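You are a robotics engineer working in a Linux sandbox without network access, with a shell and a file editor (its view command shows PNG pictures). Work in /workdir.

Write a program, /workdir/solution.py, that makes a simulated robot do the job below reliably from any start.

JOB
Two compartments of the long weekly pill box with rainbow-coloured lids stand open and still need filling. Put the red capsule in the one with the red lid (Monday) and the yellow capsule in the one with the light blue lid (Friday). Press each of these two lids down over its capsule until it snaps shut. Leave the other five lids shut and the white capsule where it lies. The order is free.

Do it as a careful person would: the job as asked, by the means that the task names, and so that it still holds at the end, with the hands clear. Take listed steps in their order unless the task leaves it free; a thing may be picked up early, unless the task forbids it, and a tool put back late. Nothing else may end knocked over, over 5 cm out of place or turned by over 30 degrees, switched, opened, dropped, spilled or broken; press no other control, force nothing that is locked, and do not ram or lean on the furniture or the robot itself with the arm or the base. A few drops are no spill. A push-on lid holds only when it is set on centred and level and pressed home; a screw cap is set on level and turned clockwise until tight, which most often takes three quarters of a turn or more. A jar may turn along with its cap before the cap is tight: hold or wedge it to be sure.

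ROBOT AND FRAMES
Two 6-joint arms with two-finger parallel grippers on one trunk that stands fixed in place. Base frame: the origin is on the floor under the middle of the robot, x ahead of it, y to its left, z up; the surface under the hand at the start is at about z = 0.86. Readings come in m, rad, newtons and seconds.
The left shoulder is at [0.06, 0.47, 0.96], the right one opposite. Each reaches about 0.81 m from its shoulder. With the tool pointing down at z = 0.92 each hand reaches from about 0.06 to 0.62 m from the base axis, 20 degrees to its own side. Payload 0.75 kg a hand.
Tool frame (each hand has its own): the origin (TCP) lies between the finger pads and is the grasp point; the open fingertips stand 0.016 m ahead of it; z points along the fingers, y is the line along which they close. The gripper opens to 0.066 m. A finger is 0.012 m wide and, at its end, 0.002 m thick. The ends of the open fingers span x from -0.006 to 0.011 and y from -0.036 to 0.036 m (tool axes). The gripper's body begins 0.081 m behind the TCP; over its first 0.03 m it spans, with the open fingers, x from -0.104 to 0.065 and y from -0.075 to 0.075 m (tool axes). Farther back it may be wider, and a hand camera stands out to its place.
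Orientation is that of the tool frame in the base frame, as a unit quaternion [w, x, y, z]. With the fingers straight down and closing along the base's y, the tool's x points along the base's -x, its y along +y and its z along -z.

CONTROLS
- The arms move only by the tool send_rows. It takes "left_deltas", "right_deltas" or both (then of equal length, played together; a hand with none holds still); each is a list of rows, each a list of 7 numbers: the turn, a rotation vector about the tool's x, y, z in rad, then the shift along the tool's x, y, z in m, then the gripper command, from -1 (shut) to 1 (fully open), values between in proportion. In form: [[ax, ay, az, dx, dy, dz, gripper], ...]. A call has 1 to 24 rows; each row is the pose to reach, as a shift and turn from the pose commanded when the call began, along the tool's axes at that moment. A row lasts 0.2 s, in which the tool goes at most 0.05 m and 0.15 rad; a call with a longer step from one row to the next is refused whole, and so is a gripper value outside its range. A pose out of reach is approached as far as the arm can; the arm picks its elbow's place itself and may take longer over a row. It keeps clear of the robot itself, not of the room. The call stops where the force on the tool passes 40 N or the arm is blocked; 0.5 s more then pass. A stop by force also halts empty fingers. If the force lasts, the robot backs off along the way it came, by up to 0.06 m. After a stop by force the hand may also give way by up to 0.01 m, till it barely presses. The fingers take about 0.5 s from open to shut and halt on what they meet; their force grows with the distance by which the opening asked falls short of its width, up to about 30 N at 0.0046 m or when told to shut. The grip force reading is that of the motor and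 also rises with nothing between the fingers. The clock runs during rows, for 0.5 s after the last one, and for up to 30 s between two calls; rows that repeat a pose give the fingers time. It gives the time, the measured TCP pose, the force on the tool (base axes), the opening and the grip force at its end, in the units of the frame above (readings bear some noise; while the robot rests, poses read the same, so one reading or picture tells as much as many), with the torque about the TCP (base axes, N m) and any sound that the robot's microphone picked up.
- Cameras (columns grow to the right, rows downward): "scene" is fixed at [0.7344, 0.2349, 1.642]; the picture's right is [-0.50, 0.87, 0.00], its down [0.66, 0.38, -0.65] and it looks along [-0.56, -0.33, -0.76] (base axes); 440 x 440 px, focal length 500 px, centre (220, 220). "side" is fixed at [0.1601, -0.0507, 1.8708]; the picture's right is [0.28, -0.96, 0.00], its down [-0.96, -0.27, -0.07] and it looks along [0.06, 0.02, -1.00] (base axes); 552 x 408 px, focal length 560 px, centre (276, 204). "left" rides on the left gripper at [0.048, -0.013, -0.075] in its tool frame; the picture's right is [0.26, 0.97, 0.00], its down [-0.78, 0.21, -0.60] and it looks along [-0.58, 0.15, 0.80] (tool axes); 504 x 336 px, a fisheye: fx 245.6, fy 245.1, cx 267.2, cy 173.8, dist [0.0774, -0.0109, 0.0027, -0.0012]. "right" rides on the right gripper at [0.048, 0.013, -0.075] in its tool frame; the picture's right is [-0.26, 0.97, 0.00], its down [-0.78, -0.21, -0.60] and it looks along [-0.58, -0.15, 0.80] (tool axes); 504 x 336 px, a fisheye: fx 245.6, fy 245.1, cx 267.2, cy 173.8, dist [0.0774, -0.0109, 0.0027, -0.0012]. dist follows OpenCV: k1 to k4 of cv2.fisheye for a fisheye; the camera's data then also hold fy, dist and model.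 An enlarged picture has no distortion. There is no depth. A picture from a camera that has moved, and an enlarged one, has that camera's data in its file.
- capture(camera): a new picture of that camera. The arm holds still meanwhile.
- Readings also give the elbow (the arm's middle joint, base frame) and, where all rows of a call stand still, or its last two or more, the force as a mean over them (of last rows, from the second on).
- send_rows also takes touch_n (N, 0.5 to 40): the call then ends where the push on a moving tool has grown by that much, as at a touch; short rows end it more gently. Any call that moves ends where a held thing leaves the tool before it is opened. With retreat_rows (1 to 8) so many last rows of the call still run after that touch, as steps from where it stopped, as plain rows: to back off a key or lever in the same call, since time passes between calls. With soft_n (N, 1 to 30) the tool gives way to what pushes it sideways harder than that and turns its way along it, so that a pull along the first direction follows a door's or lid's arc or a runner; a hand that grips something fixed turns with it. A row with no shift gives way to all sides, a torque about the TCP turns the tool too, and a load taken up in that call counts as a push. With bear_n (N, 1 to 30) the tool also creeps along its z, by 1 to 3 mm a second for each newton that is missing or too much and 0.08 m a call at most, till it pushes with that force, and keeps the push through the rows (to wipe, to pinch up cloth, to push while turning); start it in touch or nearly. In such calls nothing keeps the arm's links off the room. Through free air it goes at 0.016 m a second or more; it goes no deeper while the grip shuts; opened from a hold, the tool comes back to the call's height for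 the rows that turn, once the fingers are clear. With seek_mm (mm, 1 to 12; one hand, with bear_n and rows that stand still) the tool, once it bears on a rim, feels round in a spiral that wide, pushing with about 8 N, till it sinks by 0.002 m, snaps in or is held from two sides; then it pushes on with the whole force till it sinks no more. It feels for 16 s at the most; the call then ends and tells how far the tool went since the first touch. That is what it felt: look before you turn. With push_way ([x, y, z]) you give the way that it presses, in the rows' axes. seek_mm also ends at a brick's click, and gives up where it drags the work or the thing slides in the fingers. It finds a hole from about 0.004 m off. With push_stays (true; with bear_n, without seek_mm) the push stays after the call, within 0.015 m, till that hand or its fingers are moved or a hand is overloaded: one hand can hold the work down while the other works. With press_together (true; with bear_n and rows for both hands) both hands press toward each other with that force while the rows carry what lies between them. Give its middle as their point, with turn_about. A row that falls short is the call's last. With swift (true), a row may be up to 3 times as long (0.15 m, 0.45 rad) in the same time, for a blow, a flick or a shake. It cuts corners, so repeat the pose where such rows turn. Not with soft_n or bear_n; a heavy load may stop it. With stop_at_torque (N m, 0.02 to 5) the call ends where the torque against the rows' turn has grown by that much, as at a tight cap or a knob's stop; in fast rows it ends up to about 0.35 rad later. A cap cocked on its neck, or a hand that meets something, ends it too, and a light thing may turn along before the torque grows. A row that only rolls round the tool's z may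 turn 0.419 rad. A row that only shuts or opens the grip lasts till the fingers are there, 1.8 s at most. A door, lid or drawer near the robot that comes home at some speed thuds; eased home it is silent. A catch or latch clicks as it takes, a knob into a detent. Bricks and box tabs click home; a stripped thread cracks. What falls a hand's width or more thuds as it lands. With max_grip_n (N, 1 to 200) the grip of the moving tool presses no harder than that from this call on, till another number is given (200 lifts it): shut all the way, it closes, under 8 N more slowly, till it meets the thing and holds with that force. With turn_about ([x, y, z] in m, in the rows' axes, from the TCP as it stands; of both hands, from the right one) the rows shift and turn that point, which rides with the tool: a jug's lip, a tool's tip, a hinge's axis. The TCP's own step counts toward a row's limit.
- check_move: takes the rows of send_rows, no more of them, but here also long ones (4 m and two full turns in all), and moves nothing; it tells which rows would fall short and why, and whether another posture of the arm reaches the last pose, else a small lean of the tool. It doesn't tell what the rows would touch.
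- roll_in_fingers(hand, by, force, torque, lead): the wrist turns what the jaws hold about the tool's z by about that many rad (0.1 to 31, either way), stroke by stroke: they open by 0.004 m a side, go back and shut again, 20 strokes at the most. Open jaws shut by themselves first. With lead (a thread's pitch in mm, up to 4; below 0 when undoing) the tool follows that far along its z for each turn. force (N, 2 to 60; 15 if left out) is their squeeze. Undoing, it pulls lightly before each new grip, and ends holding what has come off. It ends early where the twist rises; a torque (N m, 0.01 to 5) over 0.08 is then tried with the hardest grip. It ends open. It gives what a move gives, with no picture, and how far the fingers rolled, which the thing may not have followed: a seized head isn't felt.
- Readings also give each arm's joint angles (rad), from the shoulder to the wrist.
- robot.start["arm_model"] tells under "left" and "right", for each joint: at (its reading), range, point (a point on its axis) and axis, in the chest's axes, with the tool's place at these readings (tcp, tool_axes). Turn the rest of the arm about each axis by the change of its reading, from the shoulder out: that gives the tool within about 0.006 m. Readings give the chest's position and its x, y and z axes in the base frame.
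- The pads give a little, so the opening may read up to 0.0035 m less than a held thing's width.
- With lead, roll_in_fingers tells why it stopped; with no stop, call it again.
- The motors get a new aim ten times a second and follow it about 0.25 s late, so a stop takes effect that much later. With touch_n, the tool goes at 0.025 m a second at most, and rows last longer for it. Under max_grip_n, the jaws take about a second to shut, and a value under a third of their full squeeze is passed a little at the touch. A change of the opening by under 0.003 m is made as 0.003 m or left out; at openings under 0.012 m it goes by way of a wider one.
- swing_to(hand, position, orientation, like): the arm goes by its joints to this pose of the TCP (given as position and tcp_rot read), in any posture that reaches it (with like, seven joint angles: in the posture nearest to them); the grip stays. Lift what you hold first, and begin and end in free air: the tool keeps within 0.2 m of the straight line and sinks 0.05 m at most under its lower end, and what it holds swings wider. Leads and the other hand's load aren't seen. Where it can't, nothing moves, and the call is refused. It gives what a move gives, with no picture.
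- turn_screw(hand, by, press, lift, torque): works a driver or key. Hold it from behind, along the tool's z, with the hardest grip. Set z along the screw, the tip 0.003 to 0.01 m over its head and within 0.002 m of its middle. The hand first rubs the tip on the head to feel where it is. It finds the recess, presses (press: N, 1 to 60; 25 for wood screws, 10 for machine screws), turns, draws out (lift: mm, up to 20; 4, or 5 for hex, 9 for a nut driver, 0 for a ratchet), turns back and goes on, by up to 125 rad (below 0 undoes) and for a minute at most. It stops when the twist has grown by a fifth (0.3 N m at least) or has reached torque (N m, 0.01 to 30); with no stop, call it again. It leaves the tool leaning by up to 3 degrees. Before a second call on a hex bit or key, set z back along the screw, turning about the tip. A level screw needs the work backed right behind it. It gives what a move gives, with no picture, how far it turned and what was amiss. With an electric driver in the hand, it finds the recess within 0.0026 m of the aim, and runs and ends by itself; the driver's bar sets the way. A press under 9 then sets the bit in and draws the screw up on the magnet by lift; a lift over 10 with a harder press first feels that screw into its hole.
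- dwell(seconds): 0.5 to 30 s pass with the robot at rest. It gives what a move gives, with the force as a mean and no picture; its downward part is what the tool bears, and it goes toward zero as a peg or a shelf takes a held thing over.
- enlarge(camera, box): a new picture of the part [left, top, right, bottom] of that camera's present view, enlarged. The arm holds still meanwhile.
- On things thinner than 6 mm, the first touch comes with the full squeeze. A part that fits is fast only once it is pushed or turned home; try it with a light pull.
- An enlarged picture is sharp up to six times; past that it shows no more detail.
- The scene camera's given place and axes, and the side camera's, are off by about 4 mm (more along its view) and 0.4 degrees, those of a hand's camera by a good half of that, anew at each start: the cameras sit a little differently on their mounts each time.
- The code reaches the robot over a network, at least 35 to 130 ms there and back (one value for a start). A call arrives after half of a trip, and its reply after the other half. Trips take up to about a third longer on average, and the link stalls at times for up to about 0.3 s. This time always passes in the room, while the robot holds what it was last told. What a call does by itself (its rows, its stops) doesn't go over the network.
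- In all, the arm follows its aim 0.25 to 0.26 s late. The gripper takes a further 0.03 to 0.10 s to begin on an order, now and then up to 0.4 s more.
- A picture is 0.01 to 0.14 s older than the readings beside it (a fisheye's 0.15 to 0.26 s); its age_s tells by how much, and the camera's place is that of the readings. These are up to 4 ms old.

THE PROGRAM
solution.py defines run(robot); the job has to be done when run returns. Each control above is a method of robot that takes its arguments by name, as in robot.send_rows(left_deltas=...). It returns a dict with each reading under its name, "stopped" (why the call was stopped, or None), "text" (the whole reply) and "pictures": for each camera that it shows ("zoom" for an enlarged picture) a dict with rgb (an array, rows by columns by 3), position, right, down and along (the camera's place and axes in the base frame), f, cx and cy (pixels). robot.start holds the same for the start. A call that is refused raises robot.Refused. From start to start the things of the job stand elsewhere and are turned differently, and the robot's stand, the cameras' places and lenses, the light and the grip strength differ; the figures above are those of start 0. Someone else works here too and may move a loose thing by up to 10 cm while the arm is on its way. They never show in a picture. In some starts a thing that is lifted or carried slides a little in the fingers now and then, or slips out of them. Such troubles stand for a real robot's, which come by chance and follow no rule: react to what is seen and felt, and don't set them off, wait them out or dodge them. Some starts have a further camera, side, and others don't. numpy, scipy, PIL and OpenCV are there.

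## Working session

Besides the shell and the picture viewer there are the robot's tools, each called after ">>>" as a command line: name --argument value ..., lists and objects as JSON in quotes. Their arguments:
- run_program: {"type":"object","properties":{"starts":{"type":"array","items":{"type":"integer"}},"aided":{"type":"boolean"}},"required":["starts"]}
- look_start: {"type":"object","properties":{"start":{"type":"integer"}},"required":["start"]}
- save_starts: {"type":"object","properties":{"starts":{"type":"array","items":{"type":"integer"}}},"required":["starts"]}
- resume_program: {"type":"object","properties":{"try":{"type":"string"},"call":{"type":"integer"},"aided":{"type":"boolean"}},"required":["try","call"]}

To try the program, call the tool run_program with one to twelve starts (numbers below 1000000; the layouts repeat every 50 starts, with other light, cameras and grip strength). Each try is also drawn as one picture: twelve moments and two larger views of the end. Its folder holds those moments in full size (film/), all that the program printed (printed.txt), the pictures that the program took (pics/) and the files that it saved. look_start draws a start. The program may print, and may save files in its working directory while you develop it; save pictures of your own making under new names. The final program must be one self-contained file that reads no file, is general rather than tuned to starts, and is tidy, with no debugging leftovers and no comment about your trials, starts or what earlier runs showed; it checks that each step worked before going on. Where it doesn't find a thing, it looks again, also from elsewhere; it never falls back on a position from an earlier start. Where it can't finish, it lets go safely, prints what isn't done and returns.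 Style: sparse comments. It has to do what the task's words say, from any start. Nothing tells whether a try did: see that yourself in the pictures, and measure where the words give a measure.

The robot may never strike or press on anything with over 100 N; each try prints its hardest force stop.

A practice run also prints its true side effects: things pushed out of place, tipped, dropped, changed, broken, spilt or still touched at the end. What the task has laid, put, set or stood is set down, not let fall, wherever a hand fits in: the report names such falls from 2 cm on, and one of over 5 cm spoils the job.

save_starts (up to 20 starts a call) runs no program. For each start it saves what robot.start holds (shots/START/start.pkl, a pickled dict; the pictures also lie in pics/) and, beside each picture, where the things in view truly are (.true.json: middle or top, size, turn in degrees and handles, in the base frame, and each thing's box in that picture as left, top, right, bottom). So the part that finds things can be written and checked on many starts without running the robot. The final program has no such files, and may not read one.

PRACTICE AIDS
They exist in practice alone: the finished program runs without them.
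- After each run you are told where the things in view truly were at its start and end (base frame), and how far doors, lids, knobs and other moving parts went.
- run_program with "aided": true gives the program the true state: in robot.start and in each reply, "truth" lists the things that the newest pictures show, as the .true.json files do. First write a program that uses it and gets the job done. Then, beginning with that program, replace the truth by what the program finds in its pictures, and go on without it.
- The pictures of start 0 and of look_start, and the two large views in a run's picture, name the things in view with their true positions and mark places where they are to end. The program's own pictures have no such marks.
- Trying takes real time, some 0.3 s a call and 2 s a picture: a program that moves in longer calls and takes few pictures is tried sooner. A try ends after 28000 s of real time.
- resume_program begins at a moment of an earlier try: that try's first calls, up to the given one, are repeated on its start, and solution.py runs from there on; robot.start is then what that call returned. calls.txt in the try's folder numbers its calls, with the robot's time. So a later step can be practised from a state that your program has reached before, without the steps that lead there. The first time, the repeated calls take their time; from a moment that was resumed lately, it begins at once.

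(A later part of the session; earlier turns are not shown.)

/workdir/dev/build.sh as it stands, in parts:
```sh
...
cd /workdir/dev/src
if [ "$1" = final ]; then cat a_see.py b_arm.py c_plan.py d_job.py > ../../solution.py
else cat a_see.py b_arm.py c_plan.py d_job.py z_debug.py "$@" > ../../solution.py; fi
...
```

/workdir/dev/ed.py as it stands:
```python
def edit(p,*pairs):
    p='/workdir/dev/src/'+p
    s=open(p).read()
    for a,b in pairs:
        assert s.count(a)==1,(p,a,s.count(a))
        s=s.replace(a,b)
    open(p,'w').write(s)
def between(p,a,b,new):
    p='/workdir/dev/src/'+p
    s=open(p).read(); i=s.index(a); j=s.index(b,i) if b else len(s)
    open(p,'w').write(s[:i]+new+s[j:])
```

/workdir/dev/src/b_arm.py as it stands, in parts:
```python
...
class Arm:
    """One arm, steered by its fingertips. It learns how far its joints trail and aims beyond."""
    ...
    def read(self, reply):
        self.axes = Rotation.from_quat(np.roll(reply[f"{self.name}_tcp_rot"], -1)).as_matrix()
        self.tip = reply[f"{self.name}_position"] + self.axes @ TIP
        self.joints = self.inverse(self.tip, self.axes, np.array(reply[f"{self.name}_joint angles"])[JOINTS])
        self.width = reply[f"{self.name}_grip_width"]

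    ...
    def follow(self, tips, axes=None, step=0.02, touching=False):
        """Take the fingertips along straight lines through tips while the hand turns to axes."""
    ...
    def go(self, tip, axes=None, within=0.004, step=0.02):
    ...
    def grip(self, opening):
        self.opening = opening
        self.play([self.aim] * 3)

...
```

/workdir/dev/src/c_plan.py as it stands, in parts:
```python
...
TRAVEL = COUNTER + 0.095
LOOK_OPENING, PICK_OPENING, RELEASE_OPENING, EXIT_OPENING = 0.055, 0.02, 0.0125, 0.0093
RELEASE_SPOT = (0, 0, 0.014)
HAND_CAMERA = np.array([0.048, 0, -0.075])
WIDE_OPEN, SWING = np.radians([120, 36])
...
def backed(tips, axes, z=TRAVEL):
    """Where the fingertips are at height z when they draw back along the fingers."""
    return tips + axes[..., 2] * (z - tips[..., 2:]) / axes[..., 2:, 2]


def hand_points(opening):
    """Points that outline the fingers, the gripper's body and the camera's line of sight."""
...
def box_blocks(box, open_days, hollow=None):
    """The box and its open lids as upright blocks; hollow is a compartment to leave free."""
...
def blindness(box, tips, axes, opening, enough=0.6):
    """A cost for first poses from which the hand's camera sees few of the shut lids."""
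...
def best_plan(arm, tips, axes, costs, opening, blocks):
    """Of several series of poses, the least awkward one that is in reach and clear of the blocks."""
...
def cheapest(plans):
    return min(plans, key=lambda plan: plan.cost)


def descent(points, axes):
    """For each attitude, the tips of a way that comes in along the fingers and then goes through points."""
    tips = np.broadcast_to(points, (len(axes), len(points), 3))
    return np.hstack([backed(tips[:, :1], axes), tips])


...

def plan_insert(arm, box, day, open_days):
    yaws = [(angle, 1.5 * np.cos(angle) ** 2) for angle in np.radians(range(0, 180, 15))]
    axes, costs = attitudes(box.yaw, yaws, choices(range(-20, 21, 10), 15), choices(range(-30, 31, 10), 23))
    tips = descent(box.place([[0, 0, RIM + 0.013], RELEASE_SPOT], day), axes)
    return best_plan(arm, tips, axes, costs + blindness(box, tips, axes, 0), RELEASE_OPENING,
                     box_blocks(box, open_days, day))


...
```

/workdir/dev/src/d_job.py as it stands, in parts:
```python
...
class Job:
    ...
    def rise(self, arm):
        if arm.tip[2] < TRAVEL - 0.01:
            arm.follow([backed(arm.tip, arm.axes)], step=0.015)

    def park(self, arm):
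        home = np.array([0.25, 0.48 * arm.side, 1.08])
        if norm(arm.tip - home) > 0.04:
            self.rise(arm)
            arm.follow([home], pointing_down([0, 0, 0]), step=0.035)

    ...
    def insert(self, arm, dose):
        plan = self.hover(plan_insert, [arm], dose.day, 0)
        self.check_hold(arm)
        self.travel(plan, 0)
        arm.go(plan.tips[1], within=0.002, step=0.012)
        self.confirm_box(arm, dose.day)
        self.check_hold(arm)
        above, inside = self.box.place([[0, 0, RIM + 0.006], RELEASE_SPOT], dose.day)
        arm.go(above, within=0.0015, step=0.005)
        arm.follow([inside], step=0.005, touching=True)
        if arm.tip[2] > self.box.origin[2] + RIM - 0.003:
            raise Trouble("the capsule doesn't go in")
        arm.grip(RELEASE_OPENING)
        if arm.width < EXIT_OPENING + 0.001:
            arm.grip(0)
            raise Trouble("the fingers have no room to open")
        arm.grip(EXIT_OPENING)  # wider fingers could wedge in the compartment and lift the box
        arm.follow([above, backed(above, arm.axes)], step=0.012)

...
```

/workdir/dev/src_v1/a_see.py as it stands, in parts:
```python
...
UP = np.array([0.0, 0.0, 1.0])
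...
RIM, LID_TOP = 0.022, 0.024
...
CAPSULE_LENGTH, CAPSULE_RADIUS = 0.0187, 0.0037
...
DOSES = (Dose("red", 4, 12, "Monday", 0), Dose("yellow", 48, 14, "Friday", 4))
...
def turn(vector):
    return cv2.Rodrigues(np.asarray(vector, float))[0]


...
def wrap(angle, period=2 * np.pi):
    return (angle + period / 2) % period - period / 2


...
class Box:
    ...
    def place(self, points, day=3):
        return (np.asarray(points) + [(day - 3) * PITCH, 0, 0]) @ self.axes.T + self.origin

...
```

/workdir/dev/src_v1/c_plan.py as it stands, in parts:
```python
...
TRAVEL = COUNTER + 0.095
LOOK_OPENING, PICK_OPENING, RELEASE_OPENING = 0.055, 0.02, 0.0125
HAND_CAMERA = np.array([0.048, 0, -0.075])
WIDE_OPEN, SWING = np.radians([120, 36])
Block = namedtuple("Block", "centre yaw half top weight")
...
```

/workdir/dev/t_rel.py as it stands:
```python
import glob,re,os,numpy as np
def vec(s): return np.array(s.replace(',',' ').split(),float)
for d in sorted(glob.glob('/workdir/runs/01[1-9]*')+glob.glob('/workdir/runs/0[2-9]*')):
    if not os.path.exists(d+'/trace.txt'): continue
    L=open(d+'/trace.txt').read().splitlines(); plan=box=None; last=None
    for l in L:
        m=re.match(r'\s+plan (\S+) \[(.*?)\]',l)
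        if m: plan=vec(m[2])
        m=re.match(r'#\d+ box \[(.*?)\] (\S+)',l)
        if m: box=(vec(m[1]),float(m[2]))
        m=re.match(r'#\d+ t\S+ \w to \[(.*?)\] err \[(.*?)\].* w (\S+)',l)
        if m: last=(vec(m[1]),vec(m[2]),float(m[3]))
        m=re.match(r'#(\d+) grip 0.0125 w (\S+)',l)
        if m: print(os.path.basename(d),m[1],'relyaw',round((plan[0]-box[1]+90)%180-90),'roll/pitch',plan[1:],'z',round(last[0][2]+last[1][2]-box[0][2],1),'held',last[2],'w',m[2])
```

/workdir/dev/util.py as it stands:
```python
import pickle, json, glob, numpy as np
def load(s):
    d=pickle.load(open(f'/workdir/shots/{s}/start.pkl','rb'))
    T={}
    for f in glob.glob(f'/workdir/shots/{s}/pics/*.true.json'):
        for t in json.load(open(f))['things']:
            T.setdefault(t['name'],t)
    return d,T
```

>>> run_program --starts '[49,99,149,94,52,79,87,63]' --aided true

```text
start 49: the program ran to its end; ended at 192 s after 121 calls; force stops 0; side effects: none; picture: runs/025_start49/film.png
truly, at the start (base frame, m): iron capsule middle [0.374, 0.079, 0.864], turned -99.0 degrees; monday compartment top [0.488, 0.061, 0.863], turned -94.0 degrees; monday lid middle [0.521, 0.058, 0.904], turned to 120.0 degrees (shut 0.0, open 120.0); fish oil capsule middle [0.379, -0.139, 0.864], turned -55.0 degrees; friday compartment top [0.48, -0.059, 0.863], turned -94.0 degrees; friday lid middle [0.513, -0.061, 0.904], turned to 120.0 degrees (shut 0.0, open 120.0); sunday lid middle [0.473, -0.119, 0.884], turned to -0.0 degrees (shut 0.0, open 120.0); magnesium capsule middle [0.39, -0.3, 0.864], turned -90.0 degrees; saturday lid middle [0.475, -0.089, 0.884], turned to -0.0 degrees (shut 0.0, open 120.0); tuesday lid middle [0.483,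 0.031, 0.884], turned to -0.0 degrees (shut 0.0, open 120.0); thursday lid middle [0.479, -0.029, 0.884], turned to -0.0 degrees (shut 0.0, open 120.0); wednesday lid middle [0.481, 0.001, 0.884], turned to -0.0 degrees (shut 0.0, open 120.0); weekly pill box middle [0.482, -0.029, 0.871], turned -94.0 degrees; silver bangle middle [0.565, -0.28, 0.864], turned -90.0 degrees; right glasses arm middle [0.616, -0.143, 0.873], turned to -0.0 degrees (shut 0.0, open 88.0); pair of glasses middle [0.61, -0.14, 0.866], turned -78.0 degrees
truly, at the end (base frame, m): iron capsule middle [0.478, 0.066, 0.867], turned -165.0 degrees; monday compartment top [0.478, 0.062, 0.863], turned -94.0 degrees; monday lid middle [0.475, 0.062, 0.884], turned to -0.0 degrees (shut 0.0, open 120.0); fish oil capsule middle [0.47, -0.057, 0.867], turned 166.0 degrees; friday compartment top [0.47, -0.057, 0.863], turned -94.0 degrees; friday lid middle [0.467, -0.057, 0.884], turned to -0.0 degrees (shut 0.0, open 120.0); magnesium capsule middle [0.39, -0.3, 0.864], turned -90.0 degrees; gel brush middle [0.555, -0.482, 0.865], turned -86.0 degrees; wax pot middle [0.582, 0.5, 0.889], turned -90.0 degrees; electric nail file middle [0.581, -0.652, 0.87], turned 70.0 degrees; press-on nail stand middle [0.62, -0.42, 0.87], turned -96.0 degrees; silver bangle middle [0.565, -0.28, 0.864], turned -90.0 degrees; heated hair roller middle [0.585, 0.285, 0.891], turned -90.0 degrees
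truly, parts that move: monday lid turns from 0 (shut) to 120 (open) degrees: 120 at the start, -0 to 120 on the way, -0 at the end; friday lid turns from 0 (shut) to 120 (open) degrees: 120 at the start, -0 to 120 on the way, -0 at the end; sunday lid turns from 0 (shut) to 120 (open) degrees: -0 at the start, -0 to -0 on the way, -0 at the end; saturday lid turns from 0 (shut) to 120 (open) degrees: -0 at the start, -0 to -0 on the way, -0 at the end; tuesday lid turns from 0 (shut) to 120 (open) degrees: -0 at the start, -0 to -0 on the way, -0 at the end; thursday lid turns from 0 (shut) to 120 (open) degrees: -0 at the start, -0 to -0 on the way, -0 at the end; wednesday lid turns from 0 (shut) to 120 (open) degrees: -0 at the start, -0 to -0 on the way, -0 at the end; right glasses arm turns from 0 (shut) to 88 (open) degrees: -0 at the start, -0 to -0 on the way, -0 at the end
Setback: the capsule doesn't go in.

start 99: the program ran to its end; ended at 193 s after 121 calls; force stops 0; side effects: none; picture: runs/025_start99/film.png
truly, at the start (base frame, m): iron capsule middle [0.374, 0.079, 0.864], turned -99.0 degrees; monday compartment top [0.488, 0.061, 0.863], turned -94.0 degrees; monday lid middle [0.521, 0.058, 0.904], turned to 120.0 degrees (shut 0.0, open 120.0); fish oil capsule middle [0.379, -0.139, 0.864], turned -55.0 degrees; friday compartment top [0.48, -0.059, 0.863], turned -94.0 degrees; friday lid middle [0.513, -0.061, 0.904], turned to 120.0 degrees (shut 0.0, open 120.0); sunday lid middle [0.473, -0.119, 0.884], turned to -0.0 degrees (shut 0.0, open 120.0); saturday lid middle [0.475, -0.089, 0.884], turned to -0.0 degrees (shut 0.0, open 120.0); tuesday lid middle [0.483, 0.031, 0.884], turned to -0.0 degrees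 (shut 0.0, open 120.0); thursday lid middle [0.479, -0.029, 0.884], turned to -0.0 degrees (shut 0.0, open 120.0); wednesday lid middle [0.481, 0.001, 0.884], turned to -0.0 degrees (shut 0.0, open 120.0); weekly pill box middle [0.482, -0.029, 0.871], turned -94.0 degrees; magnesium capsule middle [0.39, -0.3, 0.864], turned -90.0 degrees; water jug middle [0.62, 0.08, 0.932], turned 110.0 degrees; heated hair roller middle [0.585, 0.285, 0.891], turned -90.0 degrees; right glasses arm middle [0.616, -0.143, 0.873], turned to -0.0 degrees (shut 0.0, open 88.0)
truly, at the end (base frame, m): iron capsule middle [0.487, 0.069, 0.867], turned -170.0 degrees; monday compartment top [0.485, 0.068, 0.863], turned -94.0 degrees; monday lid middle [0.482, 0.068, 0.884], turned to -0.0 degrees (shut 0.0, open 120.0); fish oil capsule middle [0.48, -0.049, 0.867], turned 148.0 degrees; friday compartment top [0.477, -0.052, 0.863], turned -94.0 degrees; friday lid middle [0.474, -0.052, 0.884], turned to -0.0 degrees (shut 0.0, open 120.0); magnesium capsule middle [0.39, -0.3, 0.864], turned -90.0 degrees; gel brush middle [0.555, -0.482, 0.865], turned -86.0 degrees; sanding bit middle [0.61, -0.572, 0.87], turned to 0.0 degrees (shut 0.0, open 360.0); electric nail file middle [0.581, -0.652, 0.87], turned 70.0 degrees; press-on nail stand middle [0.62, -0.42, 0.87], turned -96.0 degrees; silver bangle middle [0.565, -0.28, 0.864], turned -90.0 degrees
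truly, parts that move: monday lid turns from 0 (shut) to 120 (open) degrees: 120 at the start, -0 to 120 on the way, -0 at the end; friday lid turns from 0 (shut) to 120 (open) degrees: 120 at the start, -0 to 120 on the way, -0 at the end; sunday lid turns from 0 (shut) to 120 (open) degrees: -0 at the start, -0 to -0 on the way, -0 at the end; saturday lid turns from 0 (shut) to 120 (open) degrees: -0 at the start, -0 to -0 on the way, -0 at the end; tuesday lid turns from 0 (shut) to 120 (open) degrees: -0 at the start, -0 to -0 on the way, -0 at the end; thursday lid turns from 0 (shut) to 120 (open) degrees: -0 at the start, -0 to -0 on the way, -0 at the end; wednesday lid turns from 0 (shut) to 120 (open) degrees: -0 at the start, -0 to -0 on the way, -0 at the end; right glasses arm turns from 0 (shut) to 88 (open) degrees: -0 at the start, -0 to -0 on the way, -0 at the end
Setback: the capsule doesn't go in.

start 149: the program ran to its end; ended at 182 s after 110 calls; force stops 0; side effects: none; picture: runs/025_start149/film.png
truly, at the start (base frame, m): iron capsule middle [0.374, 0.079, 0.864], turned -99.0 degrees; monday compartment top [0.488, 0.061, 0.863], turned -94.0 degrees; monday lid middle [0.521, 0.058, 0.904], turned to 120.0 degrees (shut 0.0, open 120.0); fish oil capsule middle [0.379, -0.139, 0.864], turned -55.0 degrees; friday compartment top [0.48, -0.059, 0.863], turned -94.0 degrees; friday lid middle [0.513, -0.061, 0.904], turned to 120.0 degrees (shut 0.0, open 120.0); tuesday lid middle [0.483, 0.031, 0.884], turned to -0.0 degrees (shut 0.0, open 120.0); wednesday lid middle [0.481, 0.001, 0.884], turned to -0.0 degrees (shut 0.0, open 120.0); thursday lid middle [0.479, -0.029, 0.884], turned to -0.0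 degrees (shut 0.0, open 120.0); sunday lid middle [0.473, -0.119, 0.884], turned to -0.0 degrees (shut 0.0, open 120.0); saturday lid middle [0.475, -0.089, 0.884], turned to -0.0 degrees (shut 0.0, open 120.0); weekly pill box middle [0.482, -0.029, 0.871], turned -94.0 degrees; magnesium capsule middle [0.39, -0.3, 0.864], turned -90.0 degrees; water jug middle [0.62, 0.08, 0.932], turned 110.0 degrees; heated hair roller middle [0.585, 0.285, 0.891], turned -90.0 degrees; silver bangle middle [0.565, -0.28, 0.864], turned -90.0 degrees
truly, at the end (base frame, m): iron capsule middle [0.484, 0.061, 0.867], turned 151.0 degrees; monday compartment top [0.484, 0.061, 0.863], turned -94.0 degrees; monday lid middle [0.481, 0.061, 0.884], turned to -0.0 degrees (shut 0.0, open 120.0); fish oil capsule middle [0.481, -0.061, 0.867], turned -178.0 degrees; friday compartment top [0.476, -0.059, 0.863], turned -94.0 degrees; friday lid middle [0.473, -0.058, 0.884], turned to -0.0 degrees (shut 0.0, open 120.0); magnesium capsule middle [0.39, -0.3, 0.864], turned -90.0 degrees; gel brush middle [0.555, -0.482, 0.865], turned -86.0 degrees; electric nail file middle [0.581, -0.652, 0.87], turned 70.0 degrees; press-on nail stand middle [0.62, -0.42, 0.87], turned -96.0 degrees; silver bangle middle [0.565, -0.28, 0.864], turned -90.0 degrees
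truly, parts that move: monday lid turns from 0 (shut) to 120 (open) degrees: 120 at the start, -0 to 120 on the way, -0 at the end; friday lid turns from 0 (shut) to 120 (open) degrees: 120 at the start, -0 to 120 on the way, -0 at the end; tuesday lid turns from 0 (shut) to 120 (open) degrees: -0 at the start, -0 to -0 on the way, -0 at the end; wednesday lid turns from 0 (shut) to 120 (open) degrees: -0 at the start, -0 to -0 on the way, -0 at the end; thursday lid turns from 0 (shut) to 120 (open) degrees: -0 at the start, -0 to -0 on the way, -0 at the end; sunday lid turns from 0 (shut) to 120 (open) degrees: -0 at the start, -0 to -0 on the way, -0 at the end; saturday lid turns from 0 (shut) to 120 (open) degrees: -0 at the start, -0 to -0 on the way, -0 at the end; right glasses arm turns from 0 (shut) to 88 (open) degrees: -0 at the start, -0 to -0 on the way, -0 at the end

start 94: the program ran to its end; ended at 184 s after 109 calls; force stops 0; side effects: none; picture: runs/025_start94/film.png
truly, at the start (base frame, m): iron capsule middle [0.417, 0.196, 0.864], turned 136.0 degrees; monday compartment top [0.423, -0.039, 0.863], turned -66.0 degrees; monday lid middle [0.454, -0.025, 0.904], turned to 120.0 degrees (shut 0.0, open 120.0); fish oil capsule middle [0.449, -0.412, 0.864], turned 80.0 degrees; friday compartment top [0.472, -0.148, 0.863], turned -66.0 degrees; friday lid middle [0.503, -0.135, 0.904], turned to 120.0 degrees (shut 0.0, open 120.0); thursday lid middle [0.457, -0.122, 0.884], turned to -0.0 degrees (shut 0.0, open 120.0); wednesday lid middle [0.445, -0.095, 0.884], turned to -0.0 degrees (shut 0.0, open 120.0); tuesday lid middle [0.433, -0.067, 0.884], turned to -0.0 degrees (shut 0.0, open 120.0); saturday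 lid middle [0.482, -0.177, 0.884], turned to -0.0 degrees (shut 0.0, open 120.0); weekly pill box middle [0.46, -0.121, 0.871], turned -66.0 degrees; sunday lid middle [0.494, -0.204, 0.884], turned to -0.0 degrees (shut 0.0, open 120.0); magnesium capsule middle [0.39, -0.35, 0.864], turned -90.0 degrees; water jug middle [0.62, 0.03, 0.932], turned 110.0 degrees; silver bangle middle [0.565, -0.33, 0.864], turned -90.0 degrees; right glasses arm middle [0.616, -0.193, 0.873], turned to -0.0 degrees (shut 0.0, open 88.0)
truly, at the end (base frame, m): iron capsule middle [0.416, -0.035, 0.867], turned -144.0 degrees; monday compartment top [0.419, -0.036, 0.863], turned -66.0 degrees; monday lid middle [0.416, -0.037, 0.884], turned to -0.0 degrees (shut 0.0, open 120.0); fish oil capsule middle [0.463, -0.137, 0.867], turned -143.0 degrees; friday compartment top [0.467, -0.145, 0.863], turned -66.0 degrees; friday lid middle [0.465, -0.147, 0.884], turned to -0.0 degrees (shut 0.0, open 120.0); magnesium capsule middle [0.39, -0.35, 0.864], turned -90.0 degrees; gel brush middle [0.555, -0.532, 0.865], turned -86.0 degrees; wax pot middle [0.582, 0.45, 0.889], turned -90.0 degrees; silver bangle middle [0.565, -0.33, 0.864], turned -90.0 degrees; sunday lid middle [0.489, -0.201, 0.884], turned to -0.0 degrees (shut 0.0, open 120.0); face cloth middle [0.411, 0.799, 0.863], its own corners [[0.256, 0.958, 0.863], [0.253, 0.655, 0.863], [0.557, 0.647, 0.863], [0.559, 0.949, 0.866]], 100% lying open; press-on nail stand middle [0.62, -0.47, 0.87], turned -96.0 degrees; saturday lid middle [0.477, -0.174, 0.884], turned to -0.0 degrees (shut 0.0, open 120.0)
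truly, parts that move: monday lid turns from 0 (shut) to 120 (open) degrees: 120 at the start, -0 to 120 on the way, -0 at the end; friday lid turns from 0 (shut) to 120 (open) degrees: 120 at the start, -0 to 120 on the way, -0 at the end; thursday lid turns from 0 (shut) to 120 (open) degrees: -0 at the start, -0 to -0 on the way, -0 at the end; wednesday lid turns from 0 (shut) to 120 (open) degrees: -0 at the start, -0 to -0 on the way, -0 at the end; tuesday lid turns from 0 (shut) to 120 (open) degrees: -0 at the start, -0 to -0 on the way, -0 at the end; saturday lid turns from 0 (shut) to 120 (open) degrees: -0 at the start, -0 to -0 on the way, -0 at the end; sunday lid turns from 0 (shut) to 120 (open) degrees: -0 at the start, -0 to -0 on the way, -0 at the end; right glasses arm turns from 0 (shut) to 88 (open) degrees: -0 at the start, -0 to -0 on the way, -0 at the end

start 52: the program ran to its end; ended at 190 s after 115 calls; force stops 0; side effects: none; picture: runs/025_start52/film.png
truly, at the start (base frame, m): iron capsule middle [0.447, 0.039, 0.864], turned 157.0 degrees; monday compartment top [0.425, -0.032, 0.863], turned -99.0 degrees; monday lid middle [0.458, -0.037, 0.904], turned to 120.0 degrees (shut 0.0, open 120.0); fish oil capsule middle [0.344, -0.151, 0.864], turned 45.0 degrees; friday compartment top [0.408, -0.151, 0.863], turned -99.0 degrees; friday lid middle [0.44, -0.156, 0.904], turned to 120.0 degrees (shut 0.0, open 120.0); saturday lid middle [0.4, -0.18, 0.884], turned to -0.0 degrees (shut 0.0, open 120.0); sunday lid middle [0.396, -0.21, 0.884], turned to -0.0 degrees (shut 0.0, open 120.0); thursday lid middle [0.409, -0.121, 0.884], turned to -0.0 degrees (shut 0.0, open 120.0); wednesday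 lid middle [0.413, -0.091, 0.884], turned to -0.0 degrees (shut 0.0, open 120.0); weekly pill box middle [0.412, -0.121, 0.871], turned -99.0 degrees; tuesday lid middle [0.418, -0.061, 0.884], turned to -0.0 degrees (shut 0.0, open 120.0); magnesium capsule middle [0.34, -0.35, 0.864], turned -90.0 degrees; water jug middle [0.57, 0.03, 0.932], turned 110.0 degrees; right glasses arm middle [0.566, -0.193, 0.873], turned to -0.0 degrees (shut 0.0, open 88.0); left glasses arm middle [0.565, -0.185, 0.869], turned to -0.0 degrees (shut 0.0, open 88.0)
truly, at the end (base frame, m): iron capsule middle [0.415, -0.036, 0.867], turned 151.0 degrees; monday compartment top [0.42, -0.029, 0.863], turned -101.0 degrees; monday lid middle [0.417, -0.029, 0.884], turned to -0.0 degrees (shut 0.0, open 120.0); fish oil capsule middle [0.391, -0.149, 0.867], turned 101.0 degrees; friday compartment top [0.398, -0.147, 0.863], turned -101.0 degrees; friday lid middle [0.395, -0.147, 0.884], turned to -0.0 degrees (shut 0.0, open 120.0); magnesium capsule middle [0.34, -0.35, 0.864], turned -90.0 degrees; gel brush middle [0.505, -0.532, 0.865], turned -86.0 degrees; wax pot middle [0.532, 0.45, 0.889], turned -90.0 degrees; sunday lid middle [0.385, -0.206, 0.884], turned to -0.0 degrees (shut 0.0, open 120.0); silver bangle middle [0.515, -0.33, 0.864], turned -90.0 degrees; press-on nail stand middle [0.57, -0.47, 0.87], turned -96.0 degrees; saturday lid middle [0.39, -0.176, 0.884], turned to -0.0 degrees (shut 0.0, open 120.0); sanding bit middle [0.56, -0.622, 0.87], turned to 0.0 degrees (shut 0.0, open 360.0); open red gel pot middle [0.59, -0.57, 0.869], turned -90.0 degrees; face cloth middle [0.361, 0.799, 0.863], its own corners [[0.206, 0.958, 0.863], [0.203, 0.655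, 0.863], [0.507, 0.647, 0.863], [0.509, 0.949, 0.866]], 100% lying open
truly, parts that move: monday lid turns from 0 (shut) to 120 (open) degrees: 120 at the start, -0 to 120 on the way, -0 at the end; friday lid turns from 0 (shut) to 120 (open) degrees: 120 at the start, -0 to 120 on the way, -0 at the end; saturday lid turns from 0 (shut) to 120 (open) degrees: -0 at the start, -0 to -0 on the way, -0 at the end; sunday lid turns from 0 (shut) to 120 (open) degrees: -0 at the start, -0 to -0 on the way, -0 at the end; thursday lid turns from 0 (shut) to 120 (open) degrees: -0 at the start, -0 to -0 on the way, -0 at the end; wednesday lid turns from 0 (shut) to 120 (open) degrees: -0 at the start, -0 to -0 on the way, -0 at the end; tuesday lid turns from 0 (shut) to 120 (open) degrees: -0 at the start, -0 to -0 on the way, -0 at the end; right glasses arm turns from 0 (shut) to 88 (open) degrees: -0 at the start, -0 to -0 on the way, -0 at the end

start 79: the program ran to its end; ended at 216 s after 132 calls; force stops 0; side effects: none; picture: runs/025_start79/film.png
truly, at the start (base frame, m): iron capsule middle [0.302, 0.208, 0.864], turned 29.0 degrees; monday compartment top [0.443, -0.117, 0.863], turned 145.0 degrees; monday lid middle [0.424, -0.144, 0.904], turned to 120.0 degrees (shut 0.0, open 120.0); fish oil capsule middle [0.385, -0.214, 0.864], turned 48.0 degrees; friday compartment top [0.346, -0.048, 0.863], turned 145.0 degrees; friday lid middle [0.326, -0.075, 0.904], turned to 120.0 degrees (shut 0.0, open 120.0); sunday lid middle [0.298, -0.01, 0.884], turned to -0.0 degrees (shut 0.0, open 120.0); saturday lid middle [0.323, -0.028, 0.884], turned to -0.0 degrees (shut 0.0, open 120.0); magnesium capsule middle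 [0.34, -0.25, 0.864], turned -90.0 degrees; thursday lid middle [0.372, -0.063, 0.884], turned to -0.0 degrees (shut 0.0, open 120.0); tuesday lid middle [0.421, -0.097, 0.884], turned to -0.0 degrees (shut 0.0, open 120.0); weekly pill box middle [0.37, -0.065, 0.871], turned 145.0 degrees; wednesday lid middle [0.396, -0.08, 0.884], turned to -0.0 degrees (shut 0.0, open 120.0); silver bangle middle [0.515, -0.23, 0.864], turned -90.0 degrees; gel brush middle [0.505, -0.432, 0.865], turned -86.0 degrees; night mouth guard middle [0.594, -0.209, 0.866], turned -70.0 degrees
truly, at the end (base frame, m): iron capsule middle [0.441, -0.132, 0.867], turned 40.0 degrees; monday compartment top [0.439, -0.125, 0.863], turned 143.0 degrees; monday lid middle [0.44, -0.122, 0.884], turned to -0.0 degrees (shut 0.0, open 120.0); fish oil capsule middle [0.344, -0.05, 0.867], turned 33.0 degrees; friday compartment top [0.342, -0.053, 0.863], turned 143.0 degrees; friday lid middle [0.344, -0.051, 0.884], turned to -0.0 degrees (shut 0.0, open 120.0); magnesium capsule middle [0.34, -0.25, 0.864], turned -90.0 degrees; heated hair roller middle [0.535, 0.335, 0.891], turned -90.0 degrees; heated hair roller middle [0.58, 0.38, 0.891], turned -90.0 degrees; silver bangle middle [0.515, -0.23, 0.864], turned -90.0 degrees; heated hair roller middle [0.59, 0.3, 0.891], turned -90.0 degrees
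truly, parts that move: monday lid turns from 0 (shut) to 120 (open) degrees: 120 at the start, -0 to 120 on the way, -0 at the end; friday lid turns from 0 (shut) to 120 (open) degrees: 120 at the start, -0 to 120 on the way, -0 at the end; sunday lid turns from 0 (shut) to 120 (open) degrees: -0 at the start, -0 to -0 on the way, -0 at the end; saturday lid turns from 0 (shut) to 120 (open) degrees: -0 at the start, -0 to -0 on the way, -0 at the end; thursday lid turns from 0 (shut) to 120 (open) degrees: -0 at the start, -0 to -0 on the way, -0 at the end; tuesday lid turns from 0 (shut) to 120 (open) degrees: -0 at the start, -0 to -0 on the way, -0 at the end; wednesday lid turns from 0 (shut) to 120 (open) degrees: -0 at the start, -0 to -0 on the way, -0 at the end; left glasses arm turns from 0 (shut) to 88 (open) degrees: -0 at the start, -0 to -0 on the way, -0 at the end

start 87: the program ran to its end; ended at 226 s after 143 calls; force stops 0; side effects: none; picture: runs/025_start87/film.png
truly, at the start (base frame, m): iron capsule middle [0.46, 0.194, 0.864], turned 60.0 degrees; monday compartment top [0.442, 0.083, 0.863], turned -139.0 degrees; monday lid middle [0.464, 0.058, 0.904], turned to 120.0 degrees (shut 0.0, open 120.0); fish oil capsule middle [0.443, -0.093, 0.864], turned -8.0 degrees; friday compartment top [0.351, 0.004, 0.863], turned -139.0 degrees; friday lid middle [0.373, -0.021, 0.904], turned to 120.0 degrees (shut 0.0, open 120.0); sunday lid middle [0.304, -0.033, 0.884], turned to -0.0 degrees (shut 0.0, open 120.0); saturday lid middle [0.327, -0.013, 0.884], turned to -0.0 degrees (shut 0.0, open 120.0); thursday lid middle [0.372, 0.026, 0.884], turned to -0.0 degrees (shut 0.0, open 120.0); weekly pill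 box middle [0.374, 0.024, 0.871], turned -139.0 degrees; wednesday lid middle [0.395, 0.046, 0.884], turned to -0.0 degrees (shut 0.0, open 120.0); tuesday lid middle [0.417, 0.066, 0.884], turned to -0.0 degrees (shut 0.0, open 120.0); magnesium capsule middle [0.34, -0.25, 0.864], turned -90.0 degrees; water jug middle [0.57, 0.13, 0.932], turned 110.0 degrees; heated hair roller middle [0.535, 0.335, 0.891], turned -90.0 degrees; right glasses arm middle [0.566, -0.093, 0.873], turned to -0.0 degrees (shut 0.0, open 88.0)
truly, at the end (base frame, m): iron capsule middle [0.444, 0.074, 0.867], turned 78.0 degrees; monday compartment top [0.443, 0.078, 0.863], turned -140.0 degrees; monday lid middle [0.441, 0.081, 0.884], turned to -0.0 degrees (shut 0.0, open 120.0); fish oil capsule middle [0.342, 0.009, 0.867], turned 61.0 degrees; friday compartment top [0.351, 0.001, 0.863], turned -140.0 degrees; friday lid middle [0.349, 0.003, 0.884], turned to -0.0 degrees (shut 0.0, open 120.0); magnesium capsule middle [0.34, -0.25, 0.864], turned -90.0 degrees; gel brush middle [0.505, -0.432, 0.865], turned -86.0 degrees; electric nail file middle [0.531, -0.602, 0.87], turned 70.0 degrees; heated hair roller middle [0.535, 0.335, 0.891], turned -90.0 degrees; press-on nail stand middle [0.57, -0.37, 0.87], turned -96.0 degrees; open red gel pot middle [0.59, -0.47, 0.869], turned -90.0 degrees; silver bangle middle [0.515, -0.23, 0.864], turned -90.0 degrees; heated hair roller middle [0.59, 0.3, 0.891], turned -90.0 degrees
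truly, parts that move: monday lid turns from 0 (shut) to 120 (open) degrees: 120 at the start, -0 to 120 on the way, -0 at the end; friday lid turns from 0 (shut) to 120 (open) degrees: 120 at the start, -0 to 120 on the way, -0 at the end; sunday lid turns from 0 (shut) to 120 (open) degrees: -0 at the start, -0 to -0 on the way, -0 at the end; saturday lid turns from 0 (shut) to 120 (open) degrees: -0 at the start, -0 to -0 on the way, -0 at the end; thursday lid turns from 0 (shut) to 120 (open) degrees: -0 at the start, -0 to -0 on the way, -0 at the end; wednesday lid turns from 0 (shut) to 120 (open) degrees: -0 at the start, -0 to -0 on the way, -0 at the end; tuesday lid turns from 0 (shut) to 120 (open) degrees: -0 at the start, -0 to -0 on the way, -0 at the end; right glasses arm turns from 0 (shut) to 88 (open) degrees: -0 at the start, -0 to -0 on the way, -0 at the end
Setback: stopped in row 5 (left hand): the held thing left the tool; the commanded pose is now the measured one.

start 63: the program ran to its end; ended at 217 s after 142 calls; force stops 0; side effects: none; picture: runs/025_start63/film.png
truly, at the start (base frame, m): iron capsule middle [0.353, 0.126, 0.864], turned -166.0 degrees; monday compartment top [0.496, -0.113, 0.863], turned -157.0 degrees; monday lid middle [0.509, -0.144, 0.904], turned to 120.0 degrees (shut 0.0, open 120.0); fish oil capsule middle [0.349, -0.368, 0.864], turned 89.0 degrees; friday compartment top [0.385, -0.16, 0.863], turned -157.0 degrees; friday lid middle [0.398, -0.19, 0.904], turned to 120.0 degrees (shut 0.0, open 120.0); sunday lid middle [0.329, -0.18, 0.884], turned to -0.0 degrees (shut 0.0, open 120.0); saturday lid middle [0.357, -0.169, 0.884], turned to -0.0 degrees (shut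 0.0, open 120.0); thursday lid middle [0.412, -0.145, 0.884], turned to -0.0 degrees (shut 0.0, open 120.0); magnesium capsule middle [0.39, -0.35, 0.864], turned -90.0 degrees; wednesday lid middle [0.439, -0.134, 0.884], turned to -0.0 degrees (shut 0.0, open 120.0); weekly pill box middle [0.413, -0.148, 0.871], turned -157.0 degrees; tuesday lid middle [0.467, -0.122, 0.884], turned to -0.0 degrees (shut 0.0, open 120.0); water jug middle [0.62, 0.03, 0.932], turned 110.0 degrees; silver bangle middle [0.565, -0.33, 0.864], turned -90.0 degrees; heated hair roller middle [0.585, 0.235, 0.891], turned -90.0 degrees
truly, at the end (base frame, m): iron capsule middle [0.493, -0.128, 0.867], turned -2.0 degrees; monday compartment top [0.493, -0.116, 0.863], turned -158.0 degrees; monday lid middle [0.492, -0.113, 0.884], turned to -0.0 degrees (shut 0.0, open 120.0); fish oil capsule middle [0.383, -0.16, 0.867], turned -172.0 degrees; friday compartment top [0.382, -0.161, 0.863], turned -158.0 degrees; friday lid middle [0.381, -0.158, 0.884], turned to -0.0 degrees (shut 0.0, open 120.0); magnesium capsule middle [0.39, -0.35, 0.864], turned -90.0 degrees; sunday lid middle [0.325, -0.181, 0.884], turned to -0.0 degrees (shut 0.0, open 120.0); saturday lid middle [0.353, -0.17, 0.884], turned to -0.0 degrees (shut 0.0, open 120.0); silver bangle middle [0.565, -0.33, 0.864], turned -90.0 degrees; face cloth middle [0.411, 0.799, 0.863], its own corners [[0.256, 0.958, 0.863], [0.254, 0.655, 0.863], [0.557, 0.647, 0.863], [0.559, 0.949, 0.866]], 100% lying open; thursday lid middle [0.409, -0.147, 0.884], turned to -0.0 degrees (shut 0.0, open 120.0); weekly pill box middle [0.41, -0.15, 0.871], turned -158.0 degrees; wednesday lid middle [0.436, -0.136, 0.884],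 turned to -0.0 degrees (shut 0.0, open 120.0)
truly, parts that move: monday lid turns from 0 (shut) to 120 (open) degrees: 120 at the start, -0 to 120 on the way, -0 at the end; friday lid turns from 0 (shut) to 120 (open) degrees: 120 at the start, -0 to 120 on the way, -0 at the end; sunday lid turns from 0 (shut) to 120 (open) degrees: -0 at the start, -0 to -0 on the way, -0 at the end; saturday lid turns from 0 (shut) to 120 (open) degrees: -0 at the start, -0 to -0 on the way, -0 at the end; thursday lid turns from 0 (shut) to 120 (open) degrees: -0 at the start, -0 to -0 on the way, -0 at the end; wednesday lid turns from 0 (shut) to 120 (open) degrees: -0 at the start, -0 to -0 on the way, -0 at the end; tuesday lid turns from 0 (shut) to 120 (open) degrees: -0 at the start, -0 to -0 on the way, -0 at the end; right glasses arm turns from 0 (shut) to 88 (open) degrees: -0 at the start, -0 to -0 on the way, -0 at the end
```

```bash
cd /workdir/dev && python3 sum.py 025; for s in 49 99; do echo "--- $s"; grep -B14 -A14 "Setback: the capsule doesn't" ../runs/025_start$s/trace.txt | grep -vE "truth|support" | sed -E 's/ +/ /g; s/\[ /[/g' | cut -c1-130; done; for d in ../runs/025_*; do echo -n "$(basename $d) "; grep -A1 "grip 0.0125" $d/trace.txt | awk '/grip/{printf "%s ",$5}'; echo; done; python3 t_rel.py | grep 025_
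```

```text
025_start49 press 12,16 ang 94,94 maxplan 13.1 relays 0 moves 55-76:8
     30 Setback: the capsule doesn't go in.
025_start52 press 20,12 ang 78,90 maxplan 10.0 relays 0 moves 26-33:3 51-71:5 99-106:4
025_start63 press 24,24 ang 76,78 maxplan 17.4 relays 1 moves 73-94:4
025_start79 press 8,24 ang 82,86 maxplan 13.2 relays 1 moves 63-70:4 113-120:3
025_start87 press 12,20 ang 86,86 maxplan 7.2 relays 0 moves 67-74:5
     21 Setback: stopped in row 5 (left hand): the held thing left the tool; the commanded pose is now the measured one.
025_start94 press 8,16 ang 80,90 maxplan 8.2 relays 0 moves 38-48:8 48-65:5 91-99:4
025_start99 press 16,0 ang 92,102 maxplan 13.6 relays 0 moves 36-44:3 58-78:5 107-114:3
     30 Setback: the capsule doesn't go in.
025_start149 press 12,8 ang 92,98 maxplan 11.9 relays 0 moves 46-66:3
--- 49
 plan 6.2 [176. 0. 20.]
#24 box [479.6 -24.8 854.4] -95.1 off 11.1 skew [1. -2.7 0. ]
#25 t34.2 l to [458. 101.2 955. ] err [0.4 0.2 5.7] F [14.9, -13.0, 1.6] w 0.0071
 plan 13.1 [160. 20. 30.]
#26 t36.8 l to [487.6 64.9 889.4] err [-3. -0.3 -3.3] F [-12.6, 12.3, 0.6] w 0.0071
#27 t38.0 l to [487.6 64.9 889.4] err [1.1 0.2 -0.4] F [-2.7, 1.0, -9.6] w 0.0071
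#28 box [487.1 -23.7 859.5] -93.9 off 8.0 skew [1. -2.1 -0. ]
#29 t39.3 l to [493.2 66.1 887.5] err [-0.2 0.2 -1.2] F [-15.2, 12.6, -0.5] w 0.0071
#30 t40.8 l to [493.2 66.1 873.5] err [2.1 -0.9 6.4] F [3.3, -3.3, 9.0] w 0.0071
 !insert: Trouble the capsule doesn't go in
Setback: the capsule doesn't go in.
#31 t43.6 l to [462.8 109.4 955. ] err [2.2 1.1 2.5] F [13.0, -8.9, -2.8] w 0.0071
#32 t46.0 l to [471.2 67.6 955. ] err [-1.5 -0.4 -0.5] F [-15.2, 17.9, -5.8] w 0.0071
 plan 5.5 [176. 0. 20.]
#33 box [479.7 -24.6 856.3] -95.2 off 6.8 skew [0.7 -2.4 0. ]
#34 t47.8 l to [465.4 78.3 955. ] err [0.5 -0.2 0. ] F [16.7, -19.0, 2.8] w 0.0071
 plan 9.3 [175. 10. 20.]
#35 t50.0 l to [487.8 65. 891.3] err [-0.5 0. -1.3] F [-15.8, 15.9, -0.3] w 0.0071
#36 box [481.9 -24.3 857.7] -94.5 off 2.2 skew [0.8 -2.4 0. ]
#37 t51.3 l to [489. 65.4 885.7] err [0.6 -0.8 1.1] F [-11.5, 10.9, 1.6] w 0.0071
#38 t53.0 l to [489. 65.4 871.7] err [0.3 -0.2 0.7] F [4.2, -3.5, 5.5] w 0.0071
--- 99
 plan 5.7 [176. 0. 20.]
#24 box [480.6 -25.6 853.9] -95.1 off 18.0 skew [0.7 -2.8 0. ]
#25 t34.6 l to [458.7 100.5 955. ] err [-0.1 0.6 4.3] F [14.7, -13.1, 1.1] w 0.0073
 plan 13.6 [160. 20. 30.]
#26 t37.2 l to [488.6 64. 888.9] err [-2.1 1.1 -3.5] F [-13.1, 12.7, 1.4] w 0.0073
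#27 t38.4 l to [488.6 64. 888.9] err [0.1 -0.6 -0.8] F [-14.5, 13.6, -0.9] w 0.0073
#28 box [486.4 -25.4 858.5] -94.0 off 6.4 skew [0.9 -2.2 -0. ]
#29 t39.7 l to [492.7 64.4 886.5] err [0.6 0.5 0.8] F [-15.6, 11.5, -0.4] w 0.0073
#30 t41.3 l to [492.7 64.4 872.5] err [1.7 -0.8 6.6] F [5.1, -3.1, 10.3] w 0.0071
 !insert: Trouble the capsule doesn't go in
Setback: the capsule doesn't go in.
#31 t44.0 l to [462.8 106.7 955. ] err [1.4 0. 3. ] F [13.8, -12.1, -1.1] w 0.0073
#32 t46.5 l to [470.4 66. 955. ] err [1.6 0.4 0.1] F [-8.2, 10.2, -1.2] w 0.0073
 plan 5.9 [176. -0. 20.]
#33 box [480. -25.5 855.5] -95.0 off 5.9 skew [0.6 -2.4 -0. ]
#34 t48.3 l to [465.2 77.6 955. ] err [-0.7 0.3 -1.5] F [17.0, -18.1, 3.2] w 0.0073
 plan 11.3 [175. 10. 20.]
#35 t50.5 l to [487.9 64.2 890.5] err [-0.2 0.2 -0.1] F [-16.9, 14.6, -0.6] w 0.0073
#36 box [482.4 -25.4 857.5] -94.5 off 2.6 skew [0.6 -2.3 -0. ]
#37 t52.0 l to [489.4 64.3 885.5] err [0.1 -0.5 1.6] F [-11.5, 10.6, 0.4] w 0.0073
#38 t53.2 l to [489.4 64.3 885.5] err [0.6 -0.2 0.3] F [-10.2, 9.2, 1.3] w 0.0073
025_start149 0.0127 0.0096 0.0122 0.0095 
025_start49 0.0121 0.0115 0.0121 0.0115 
025_start52 0.0122 0.0092 0.013 0.01 
025_start63 0.0127 0.0095 0.0122 0.0122 
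025_start79 0.0122 0.0096 0.0128 0.0096 
025_start87 0.013 0.01 0.0128 0.0098 
025_start94 0.0117 0.0095 0.0122 0.0086 
025_start99 0.0122 0.0111 0.012 0.0104 
025_start149 29 relyaw 75 roll/pitch [ 0. 20.] z 14.9 held 0.0067 w 0.0127
025_start149 83 relyaw -90 roll/pitch [ 0. 20.] z 14.7 held 0.007 w 0.0122
025_start49 39 relyaw 90 roll/pitch [10. 20.] z 14.7 held 0.0071 w 0.0121
025_start49 95 relyaw -89 roll/pitch [ 0. 20.] z 14.5 held 0.0071 w 0.0121
025_start52 29 relyaw -90 roll/pitch [10. 20.] z 13.8 held 0.0073 w 0.0122
025_start52 89 relyaw 0 roll/pitch [-10.  -0.] z 14.5 held 0.007 w 0.013
025_start63 57 relyaw -15 roll/pitch [ 0. 20.] z 15.2 held 0.0067 w 0.0127
025_start63 112 relyaw 0 roll/pitch [10.  0.] z 14.3 held 0.0073 w 0.0122
025_start79 54 relyaw -75 roll/pitch [-20.   0.] z 14.8 held 0.007 w 0.0122
025_start79 104 relyaw -89 roll/pitch [0. 0.] z 14.0 held 0.0067 w 0.0128
025_start87 58 relyaw 75 roll/pitch [ 10. -20.] z 15.1 held 0.007 w 0.013
025_start87 114 relyaw 0 roll/pitch [ 0. 10.] z 14.0 held 0.0068 w 0.0128
025_start94 29 relyaw -90 roll/pitch [20. 10.] z 15.3 held 0.007 w 0.0117
025_start94 82 relyaw -89 roll/pitch [ 0. 20.] z 15.1 held 0.0074 w 0.0122
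025_start99 40 relyaw 90 roll/pitch [10. 20.] z 14.1 held 0.0073 w 0.0122
025_start99 98 relyaw -90 roll/pitch [ 0. 20.] z 15.5 held 0.0071 w 0.012
```

```bash
cd /workdir/dev && python3 - <<'E'
from ed import *
edit('c_plan.py',
("""LOOK_OPENING, PICK_OPENING, RELEASE_OPENING, EXIT_OPENING = 0.055, 0.02, 0.0125, 0.0093
RELEASE_SPOT = (0, 0, 0.014)
""","""LOOK_OPENING, PICK_OPENING, RELEASE_OPENING = 0.055, 0.02, 0.0125
RELEASE_DEPTH, SNUG_GIRTH = 0.008, 0.025
"""),
("""def plan_insert(arm, box, day, open_days):
""","""def way_in(box, day, axes, heights):
    \"\"\"Fingertip places at these heights over a compartment's rim, in line with the middle of its mouth.\"\"\"
    mouth = box.place([0, 0, RIM], day)
    return backed(mouth, axes, mouth[2] + np.c_[heights])


def girth(box, axes):
    \"\"\"How wide the tapered fingers are across a compartment, at its rim, when they let go.\"\"\"
    ends, backs = np.split(hand_points(RELEASE_OPENING)[:12] @ np.swapaxes(axes[:, 0], 1, 2) @ box.axes, 2, axis=1)
    edges = backs - ends
    return np.ptp(ends[..., 0] + edges[..., 0] * (RELEASE_DEPTH - ends[..., 2]) / edges[..., 2], axis=1)


def plan_insert(arm, box, day, open_days):
"""),
("""    tips = descent(box.place([[0, 0, RIM + 0.013], RELEASE_SPOT], day), axes)
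    return best_plan(arm, tips, axes, costs + blindness(box, tips, axes, 0), RELEASE_OPENING,
                     box_blocks(box, open_days, day))
""","""    tips = way_in(box, day, axes, [TRAVEL - box.origin[2] - RIM, 0.013, -RELEASE_DEPTH])
    costs += blindness(box, tips, axes, 0) + (np.maximum(girth(box, axes) - SNUG_GIRTH, 0) / 0.001) ** 2
    return best_plan(arm, tips, axes, costs, 2 * CAPSULE_RADIUS, box_blocks(box, open_days, day))
"""))
edit('d_job.py',
("self.box.place([[0, 0, RIM + 0.006], RELEASE_SPOT], dose.day)","way_in(self.box, dose.day, arm.axes, [0.006, -RELEASE_DEPTH])"),
("""        if arm.width < EXIT_OPENING + 0.001:
""","""        if arm.width < RELEASE_OPENING - 0.002:
"""),
("arm.grip(EXIT_OPENING)  # wider","arm.grip(arm.width - 0.0035)  # wider"),
("arm.follow([above, backed(above, arm.axes)], step=0.012)","self.rise(arm)"))
E
grep -n -A22 "def insert" src/d_job.py
cat > t_ins.py <<'E'
import sys,time
from util import *
from multiprocessing import Pool
def mod(src):
    g={}; exec(''.join(open(f'{src}/{f}.py').read() for f in ('a_see','b_arm','c_plan')),g); return g
N,O=mod('src'),mod('src_v1'); globals().update({k:v for k,v in N.items() if not k.startswith('__')})
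class R: pass
def ang(p,box):
    y,r,pi=np.degrees(Rotation.from_matrix(p.axes[0]*[-1,1,-1]).as_euler('ZXY')); return f'{p.arm.name[0]}{p.cost:5.1f} [{wrap(y-np.degrees(box.yaw),180):4.0f} {r:3.0f} {pi:3.0f}] g{girth(box,p.axes[None])[0]*1e3:.1f}'
def one(s):
    d,T=load(s); r=R(); r.start=d; out=[]
    arms=[Arm(r,'left'),Arm(r,'right')]
    yaw=np.radians(T['monday compartment']['yaw']); A=turn(yaw*UP)
    for dz in (0,-0.006):
      box=Box(np.array([*T['monday compartment']['top'][:2],0.86+dz])+A@[0.09,0,0],A)
      for dose,od in zip(DOSES,({0,4},{4})):
        n,o=(cheapest(M['plan_insert'](a,box,dose.day,od) for a in arms) for M in (N,O))
        if n.cost>6 or girth(box,n.axes[None])[0]>0.0255 or girth(box,o.axes[None])[0]>0.026: out.append(f'{s} d{dose.day} dz{dz*1e3:.0f} new {ang(n,box)} old {ang(o,box)}')
    return out
if __name__=='__main__':
    for o in Pool().map(one,range(50)):
        if o: print(*o,sep='\n')
E
python3 t_ins.py
```

```text
207:    def insert(self, arm, dose):
208-        plan = self.hover(plan_insert, [arm], dose.day, 0)
209-        self.check_hold(arm)
210-        self.travel(plan, 0)
211-        arm.go(plan.tips[1], within=0.002, step=0.012)
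212-        self.confirm_box(arm, dose.day)
213-        self.check_hold(arm)
214-        above, inside = way_in(self.box, dose.day, arm.axes, [0.006, -RELEASE_DEPTH])
215-        arm.go(above, within=0.0015, step=0.005)
216-        arm.follow([inside], step=0.005, touching=True)
217-        if arm.tip[2] > self.box.origin[2] + RIM - 0.003:
218-            raise Trouble("the capsule doesn't go in")
219-        arm.grip(RELEASE_OPENING)
220-        if arm.width < RELEASE_OPENING - 0.002:
221-            arm.grip(0)
222-            raise Trouble("the fingers have no room to open")
223-        arm.grip(arm.width - 0.0035)  # wider fingers could wedge in the compartment and lift the box
224-        self.rise(arm)
225-
226-    def filled(self, dose):
227-        """Look into the compartment, from two sides if need be."""
228-        for planner in (plan_insert, plan_press):
229-            arm = self.hover(planner, self.arms, dose.day, LOOK_OPENING).arm
1 d0 dz0 new r 10.9 [ -90  10  20] g25.9 old r 15.1 [ -90  20  10] g26.1
1 d0 dz-6 new r 15.3 [ -90  10  20] g25.9 old r 24.7 [ -90  10  30] g28.4
1 d4 dz-6 new r  8.2 [ -90   0  10] g23.5 old r 10.2 [ -90   0  10] g23.5
2 d0 dz-6 new r  6.5 [   0 -10 -10] g15.6 old r  9.1 [ -90   0  20] g25.2
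8 d4 dz-6 new r  6.4 [ -90 -10   0] g22.9 old r 10.3 [ -90 -10   0] g22.9
13 d0 dz0 new r  8.0 [ -15   0  20] g21.3 old r 12.4 [ -60 -10  20] g29.8
13 d0 dz-6 new r 12.5 [   0  10  20] g18.1 old r 21.5 [   0  10  20] g18.1
14 d4 dz-6 new r 11.9 [ -90 -20   0] g24.8 old r 17.3 [ -90 -10  10] g24.1
17 d0 dz0 new l 11.7 [ -15  20  20] g18.5 old r 15.4 [  75 -20 -10] g28.6
17 d0 dz-6 new l 16.7 [ -15  20  20] g18.5 old l 22.7 [ -15  20  20] g18.5
19 d0 dz-6 new r  7.2 [  75 -10   0] g25.8 old r  9.0 [  75 -10   0] g25.8
23 d0 dz0 new r  7.5 [ -90  20   0] g24.8 old r  9.3 [ -90  20   0] g24.8
23 d0 dz-6 new r 16.9 [   0  10  20] g18.1 old r 25.6 [   0   0  10] g14.6
29 d0 dz0 new r  9.8 [ -90 -20   0] g24.8 old r  9.6 [ -75 -20   0] g27.9
29 d0 dz-6 new r 13.5 [   0   0  10] g14.6 old r 13.7 [ -90   0  30] g27.6
37 d0 dz0 new l  5.8 [ -90  10 -20] g25.7 old l  6.2 [ -75 -10  10] g26.6
37 d0 dz-6 new l  9.8 [   0  20   0] g17.1 old l 12.7 [ -90  10 -20] g25.7
38 d0 dz-6 new r 10.5 [   0   0  10] g14.6 old r 14.4 [   0   0  10] g14.6
39 d0 dz-6 new r 12.4 [   0  10  20] g18.1 old r 16.8 [   0   0  10] g14.6
44 d4 dz0 new r  4.9 [ -90   0  20] g25.2 old r  5.7 [  75   0  20] g26.4
44 d0 dz-6 new r  5.8 [  75   0  10] g25.6 old r  7.0 [  90   0  10] g23.5
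44 d4 dz-6 new r 11.0 [ -90   0  20] g25.2 old r 11.1 [ -90   0  20] g25.2
47 d4 dz-6 new r  6.7 [  90 -10   0] g22.9 old r  9.9 [   0   0 -10] g14.3
48 d0 dz-6 new l 13.0 [   0  20  10] g17.9 old l 16.4 [ -90  10 -20] g25.7
49 d0 dz0 new l  2.7 [ -90   0  20] g25.2 old l  4.6 [  75   0  20] g26.4
49 d4 dz0 new r  3.6 [ -90   0  20] g25.2 old r  5.9 [ -75   0  20] g26.4
49 d0 dz-6 new l  7.4 [ -90   0  20] g25.2 old l  8.7 [ -90  10  20] g25.9
49 d4 dz-6 new r  9.6 [ -90   0  20] g25.2 old r 11.0 [ -90   0  20] g25.2
```

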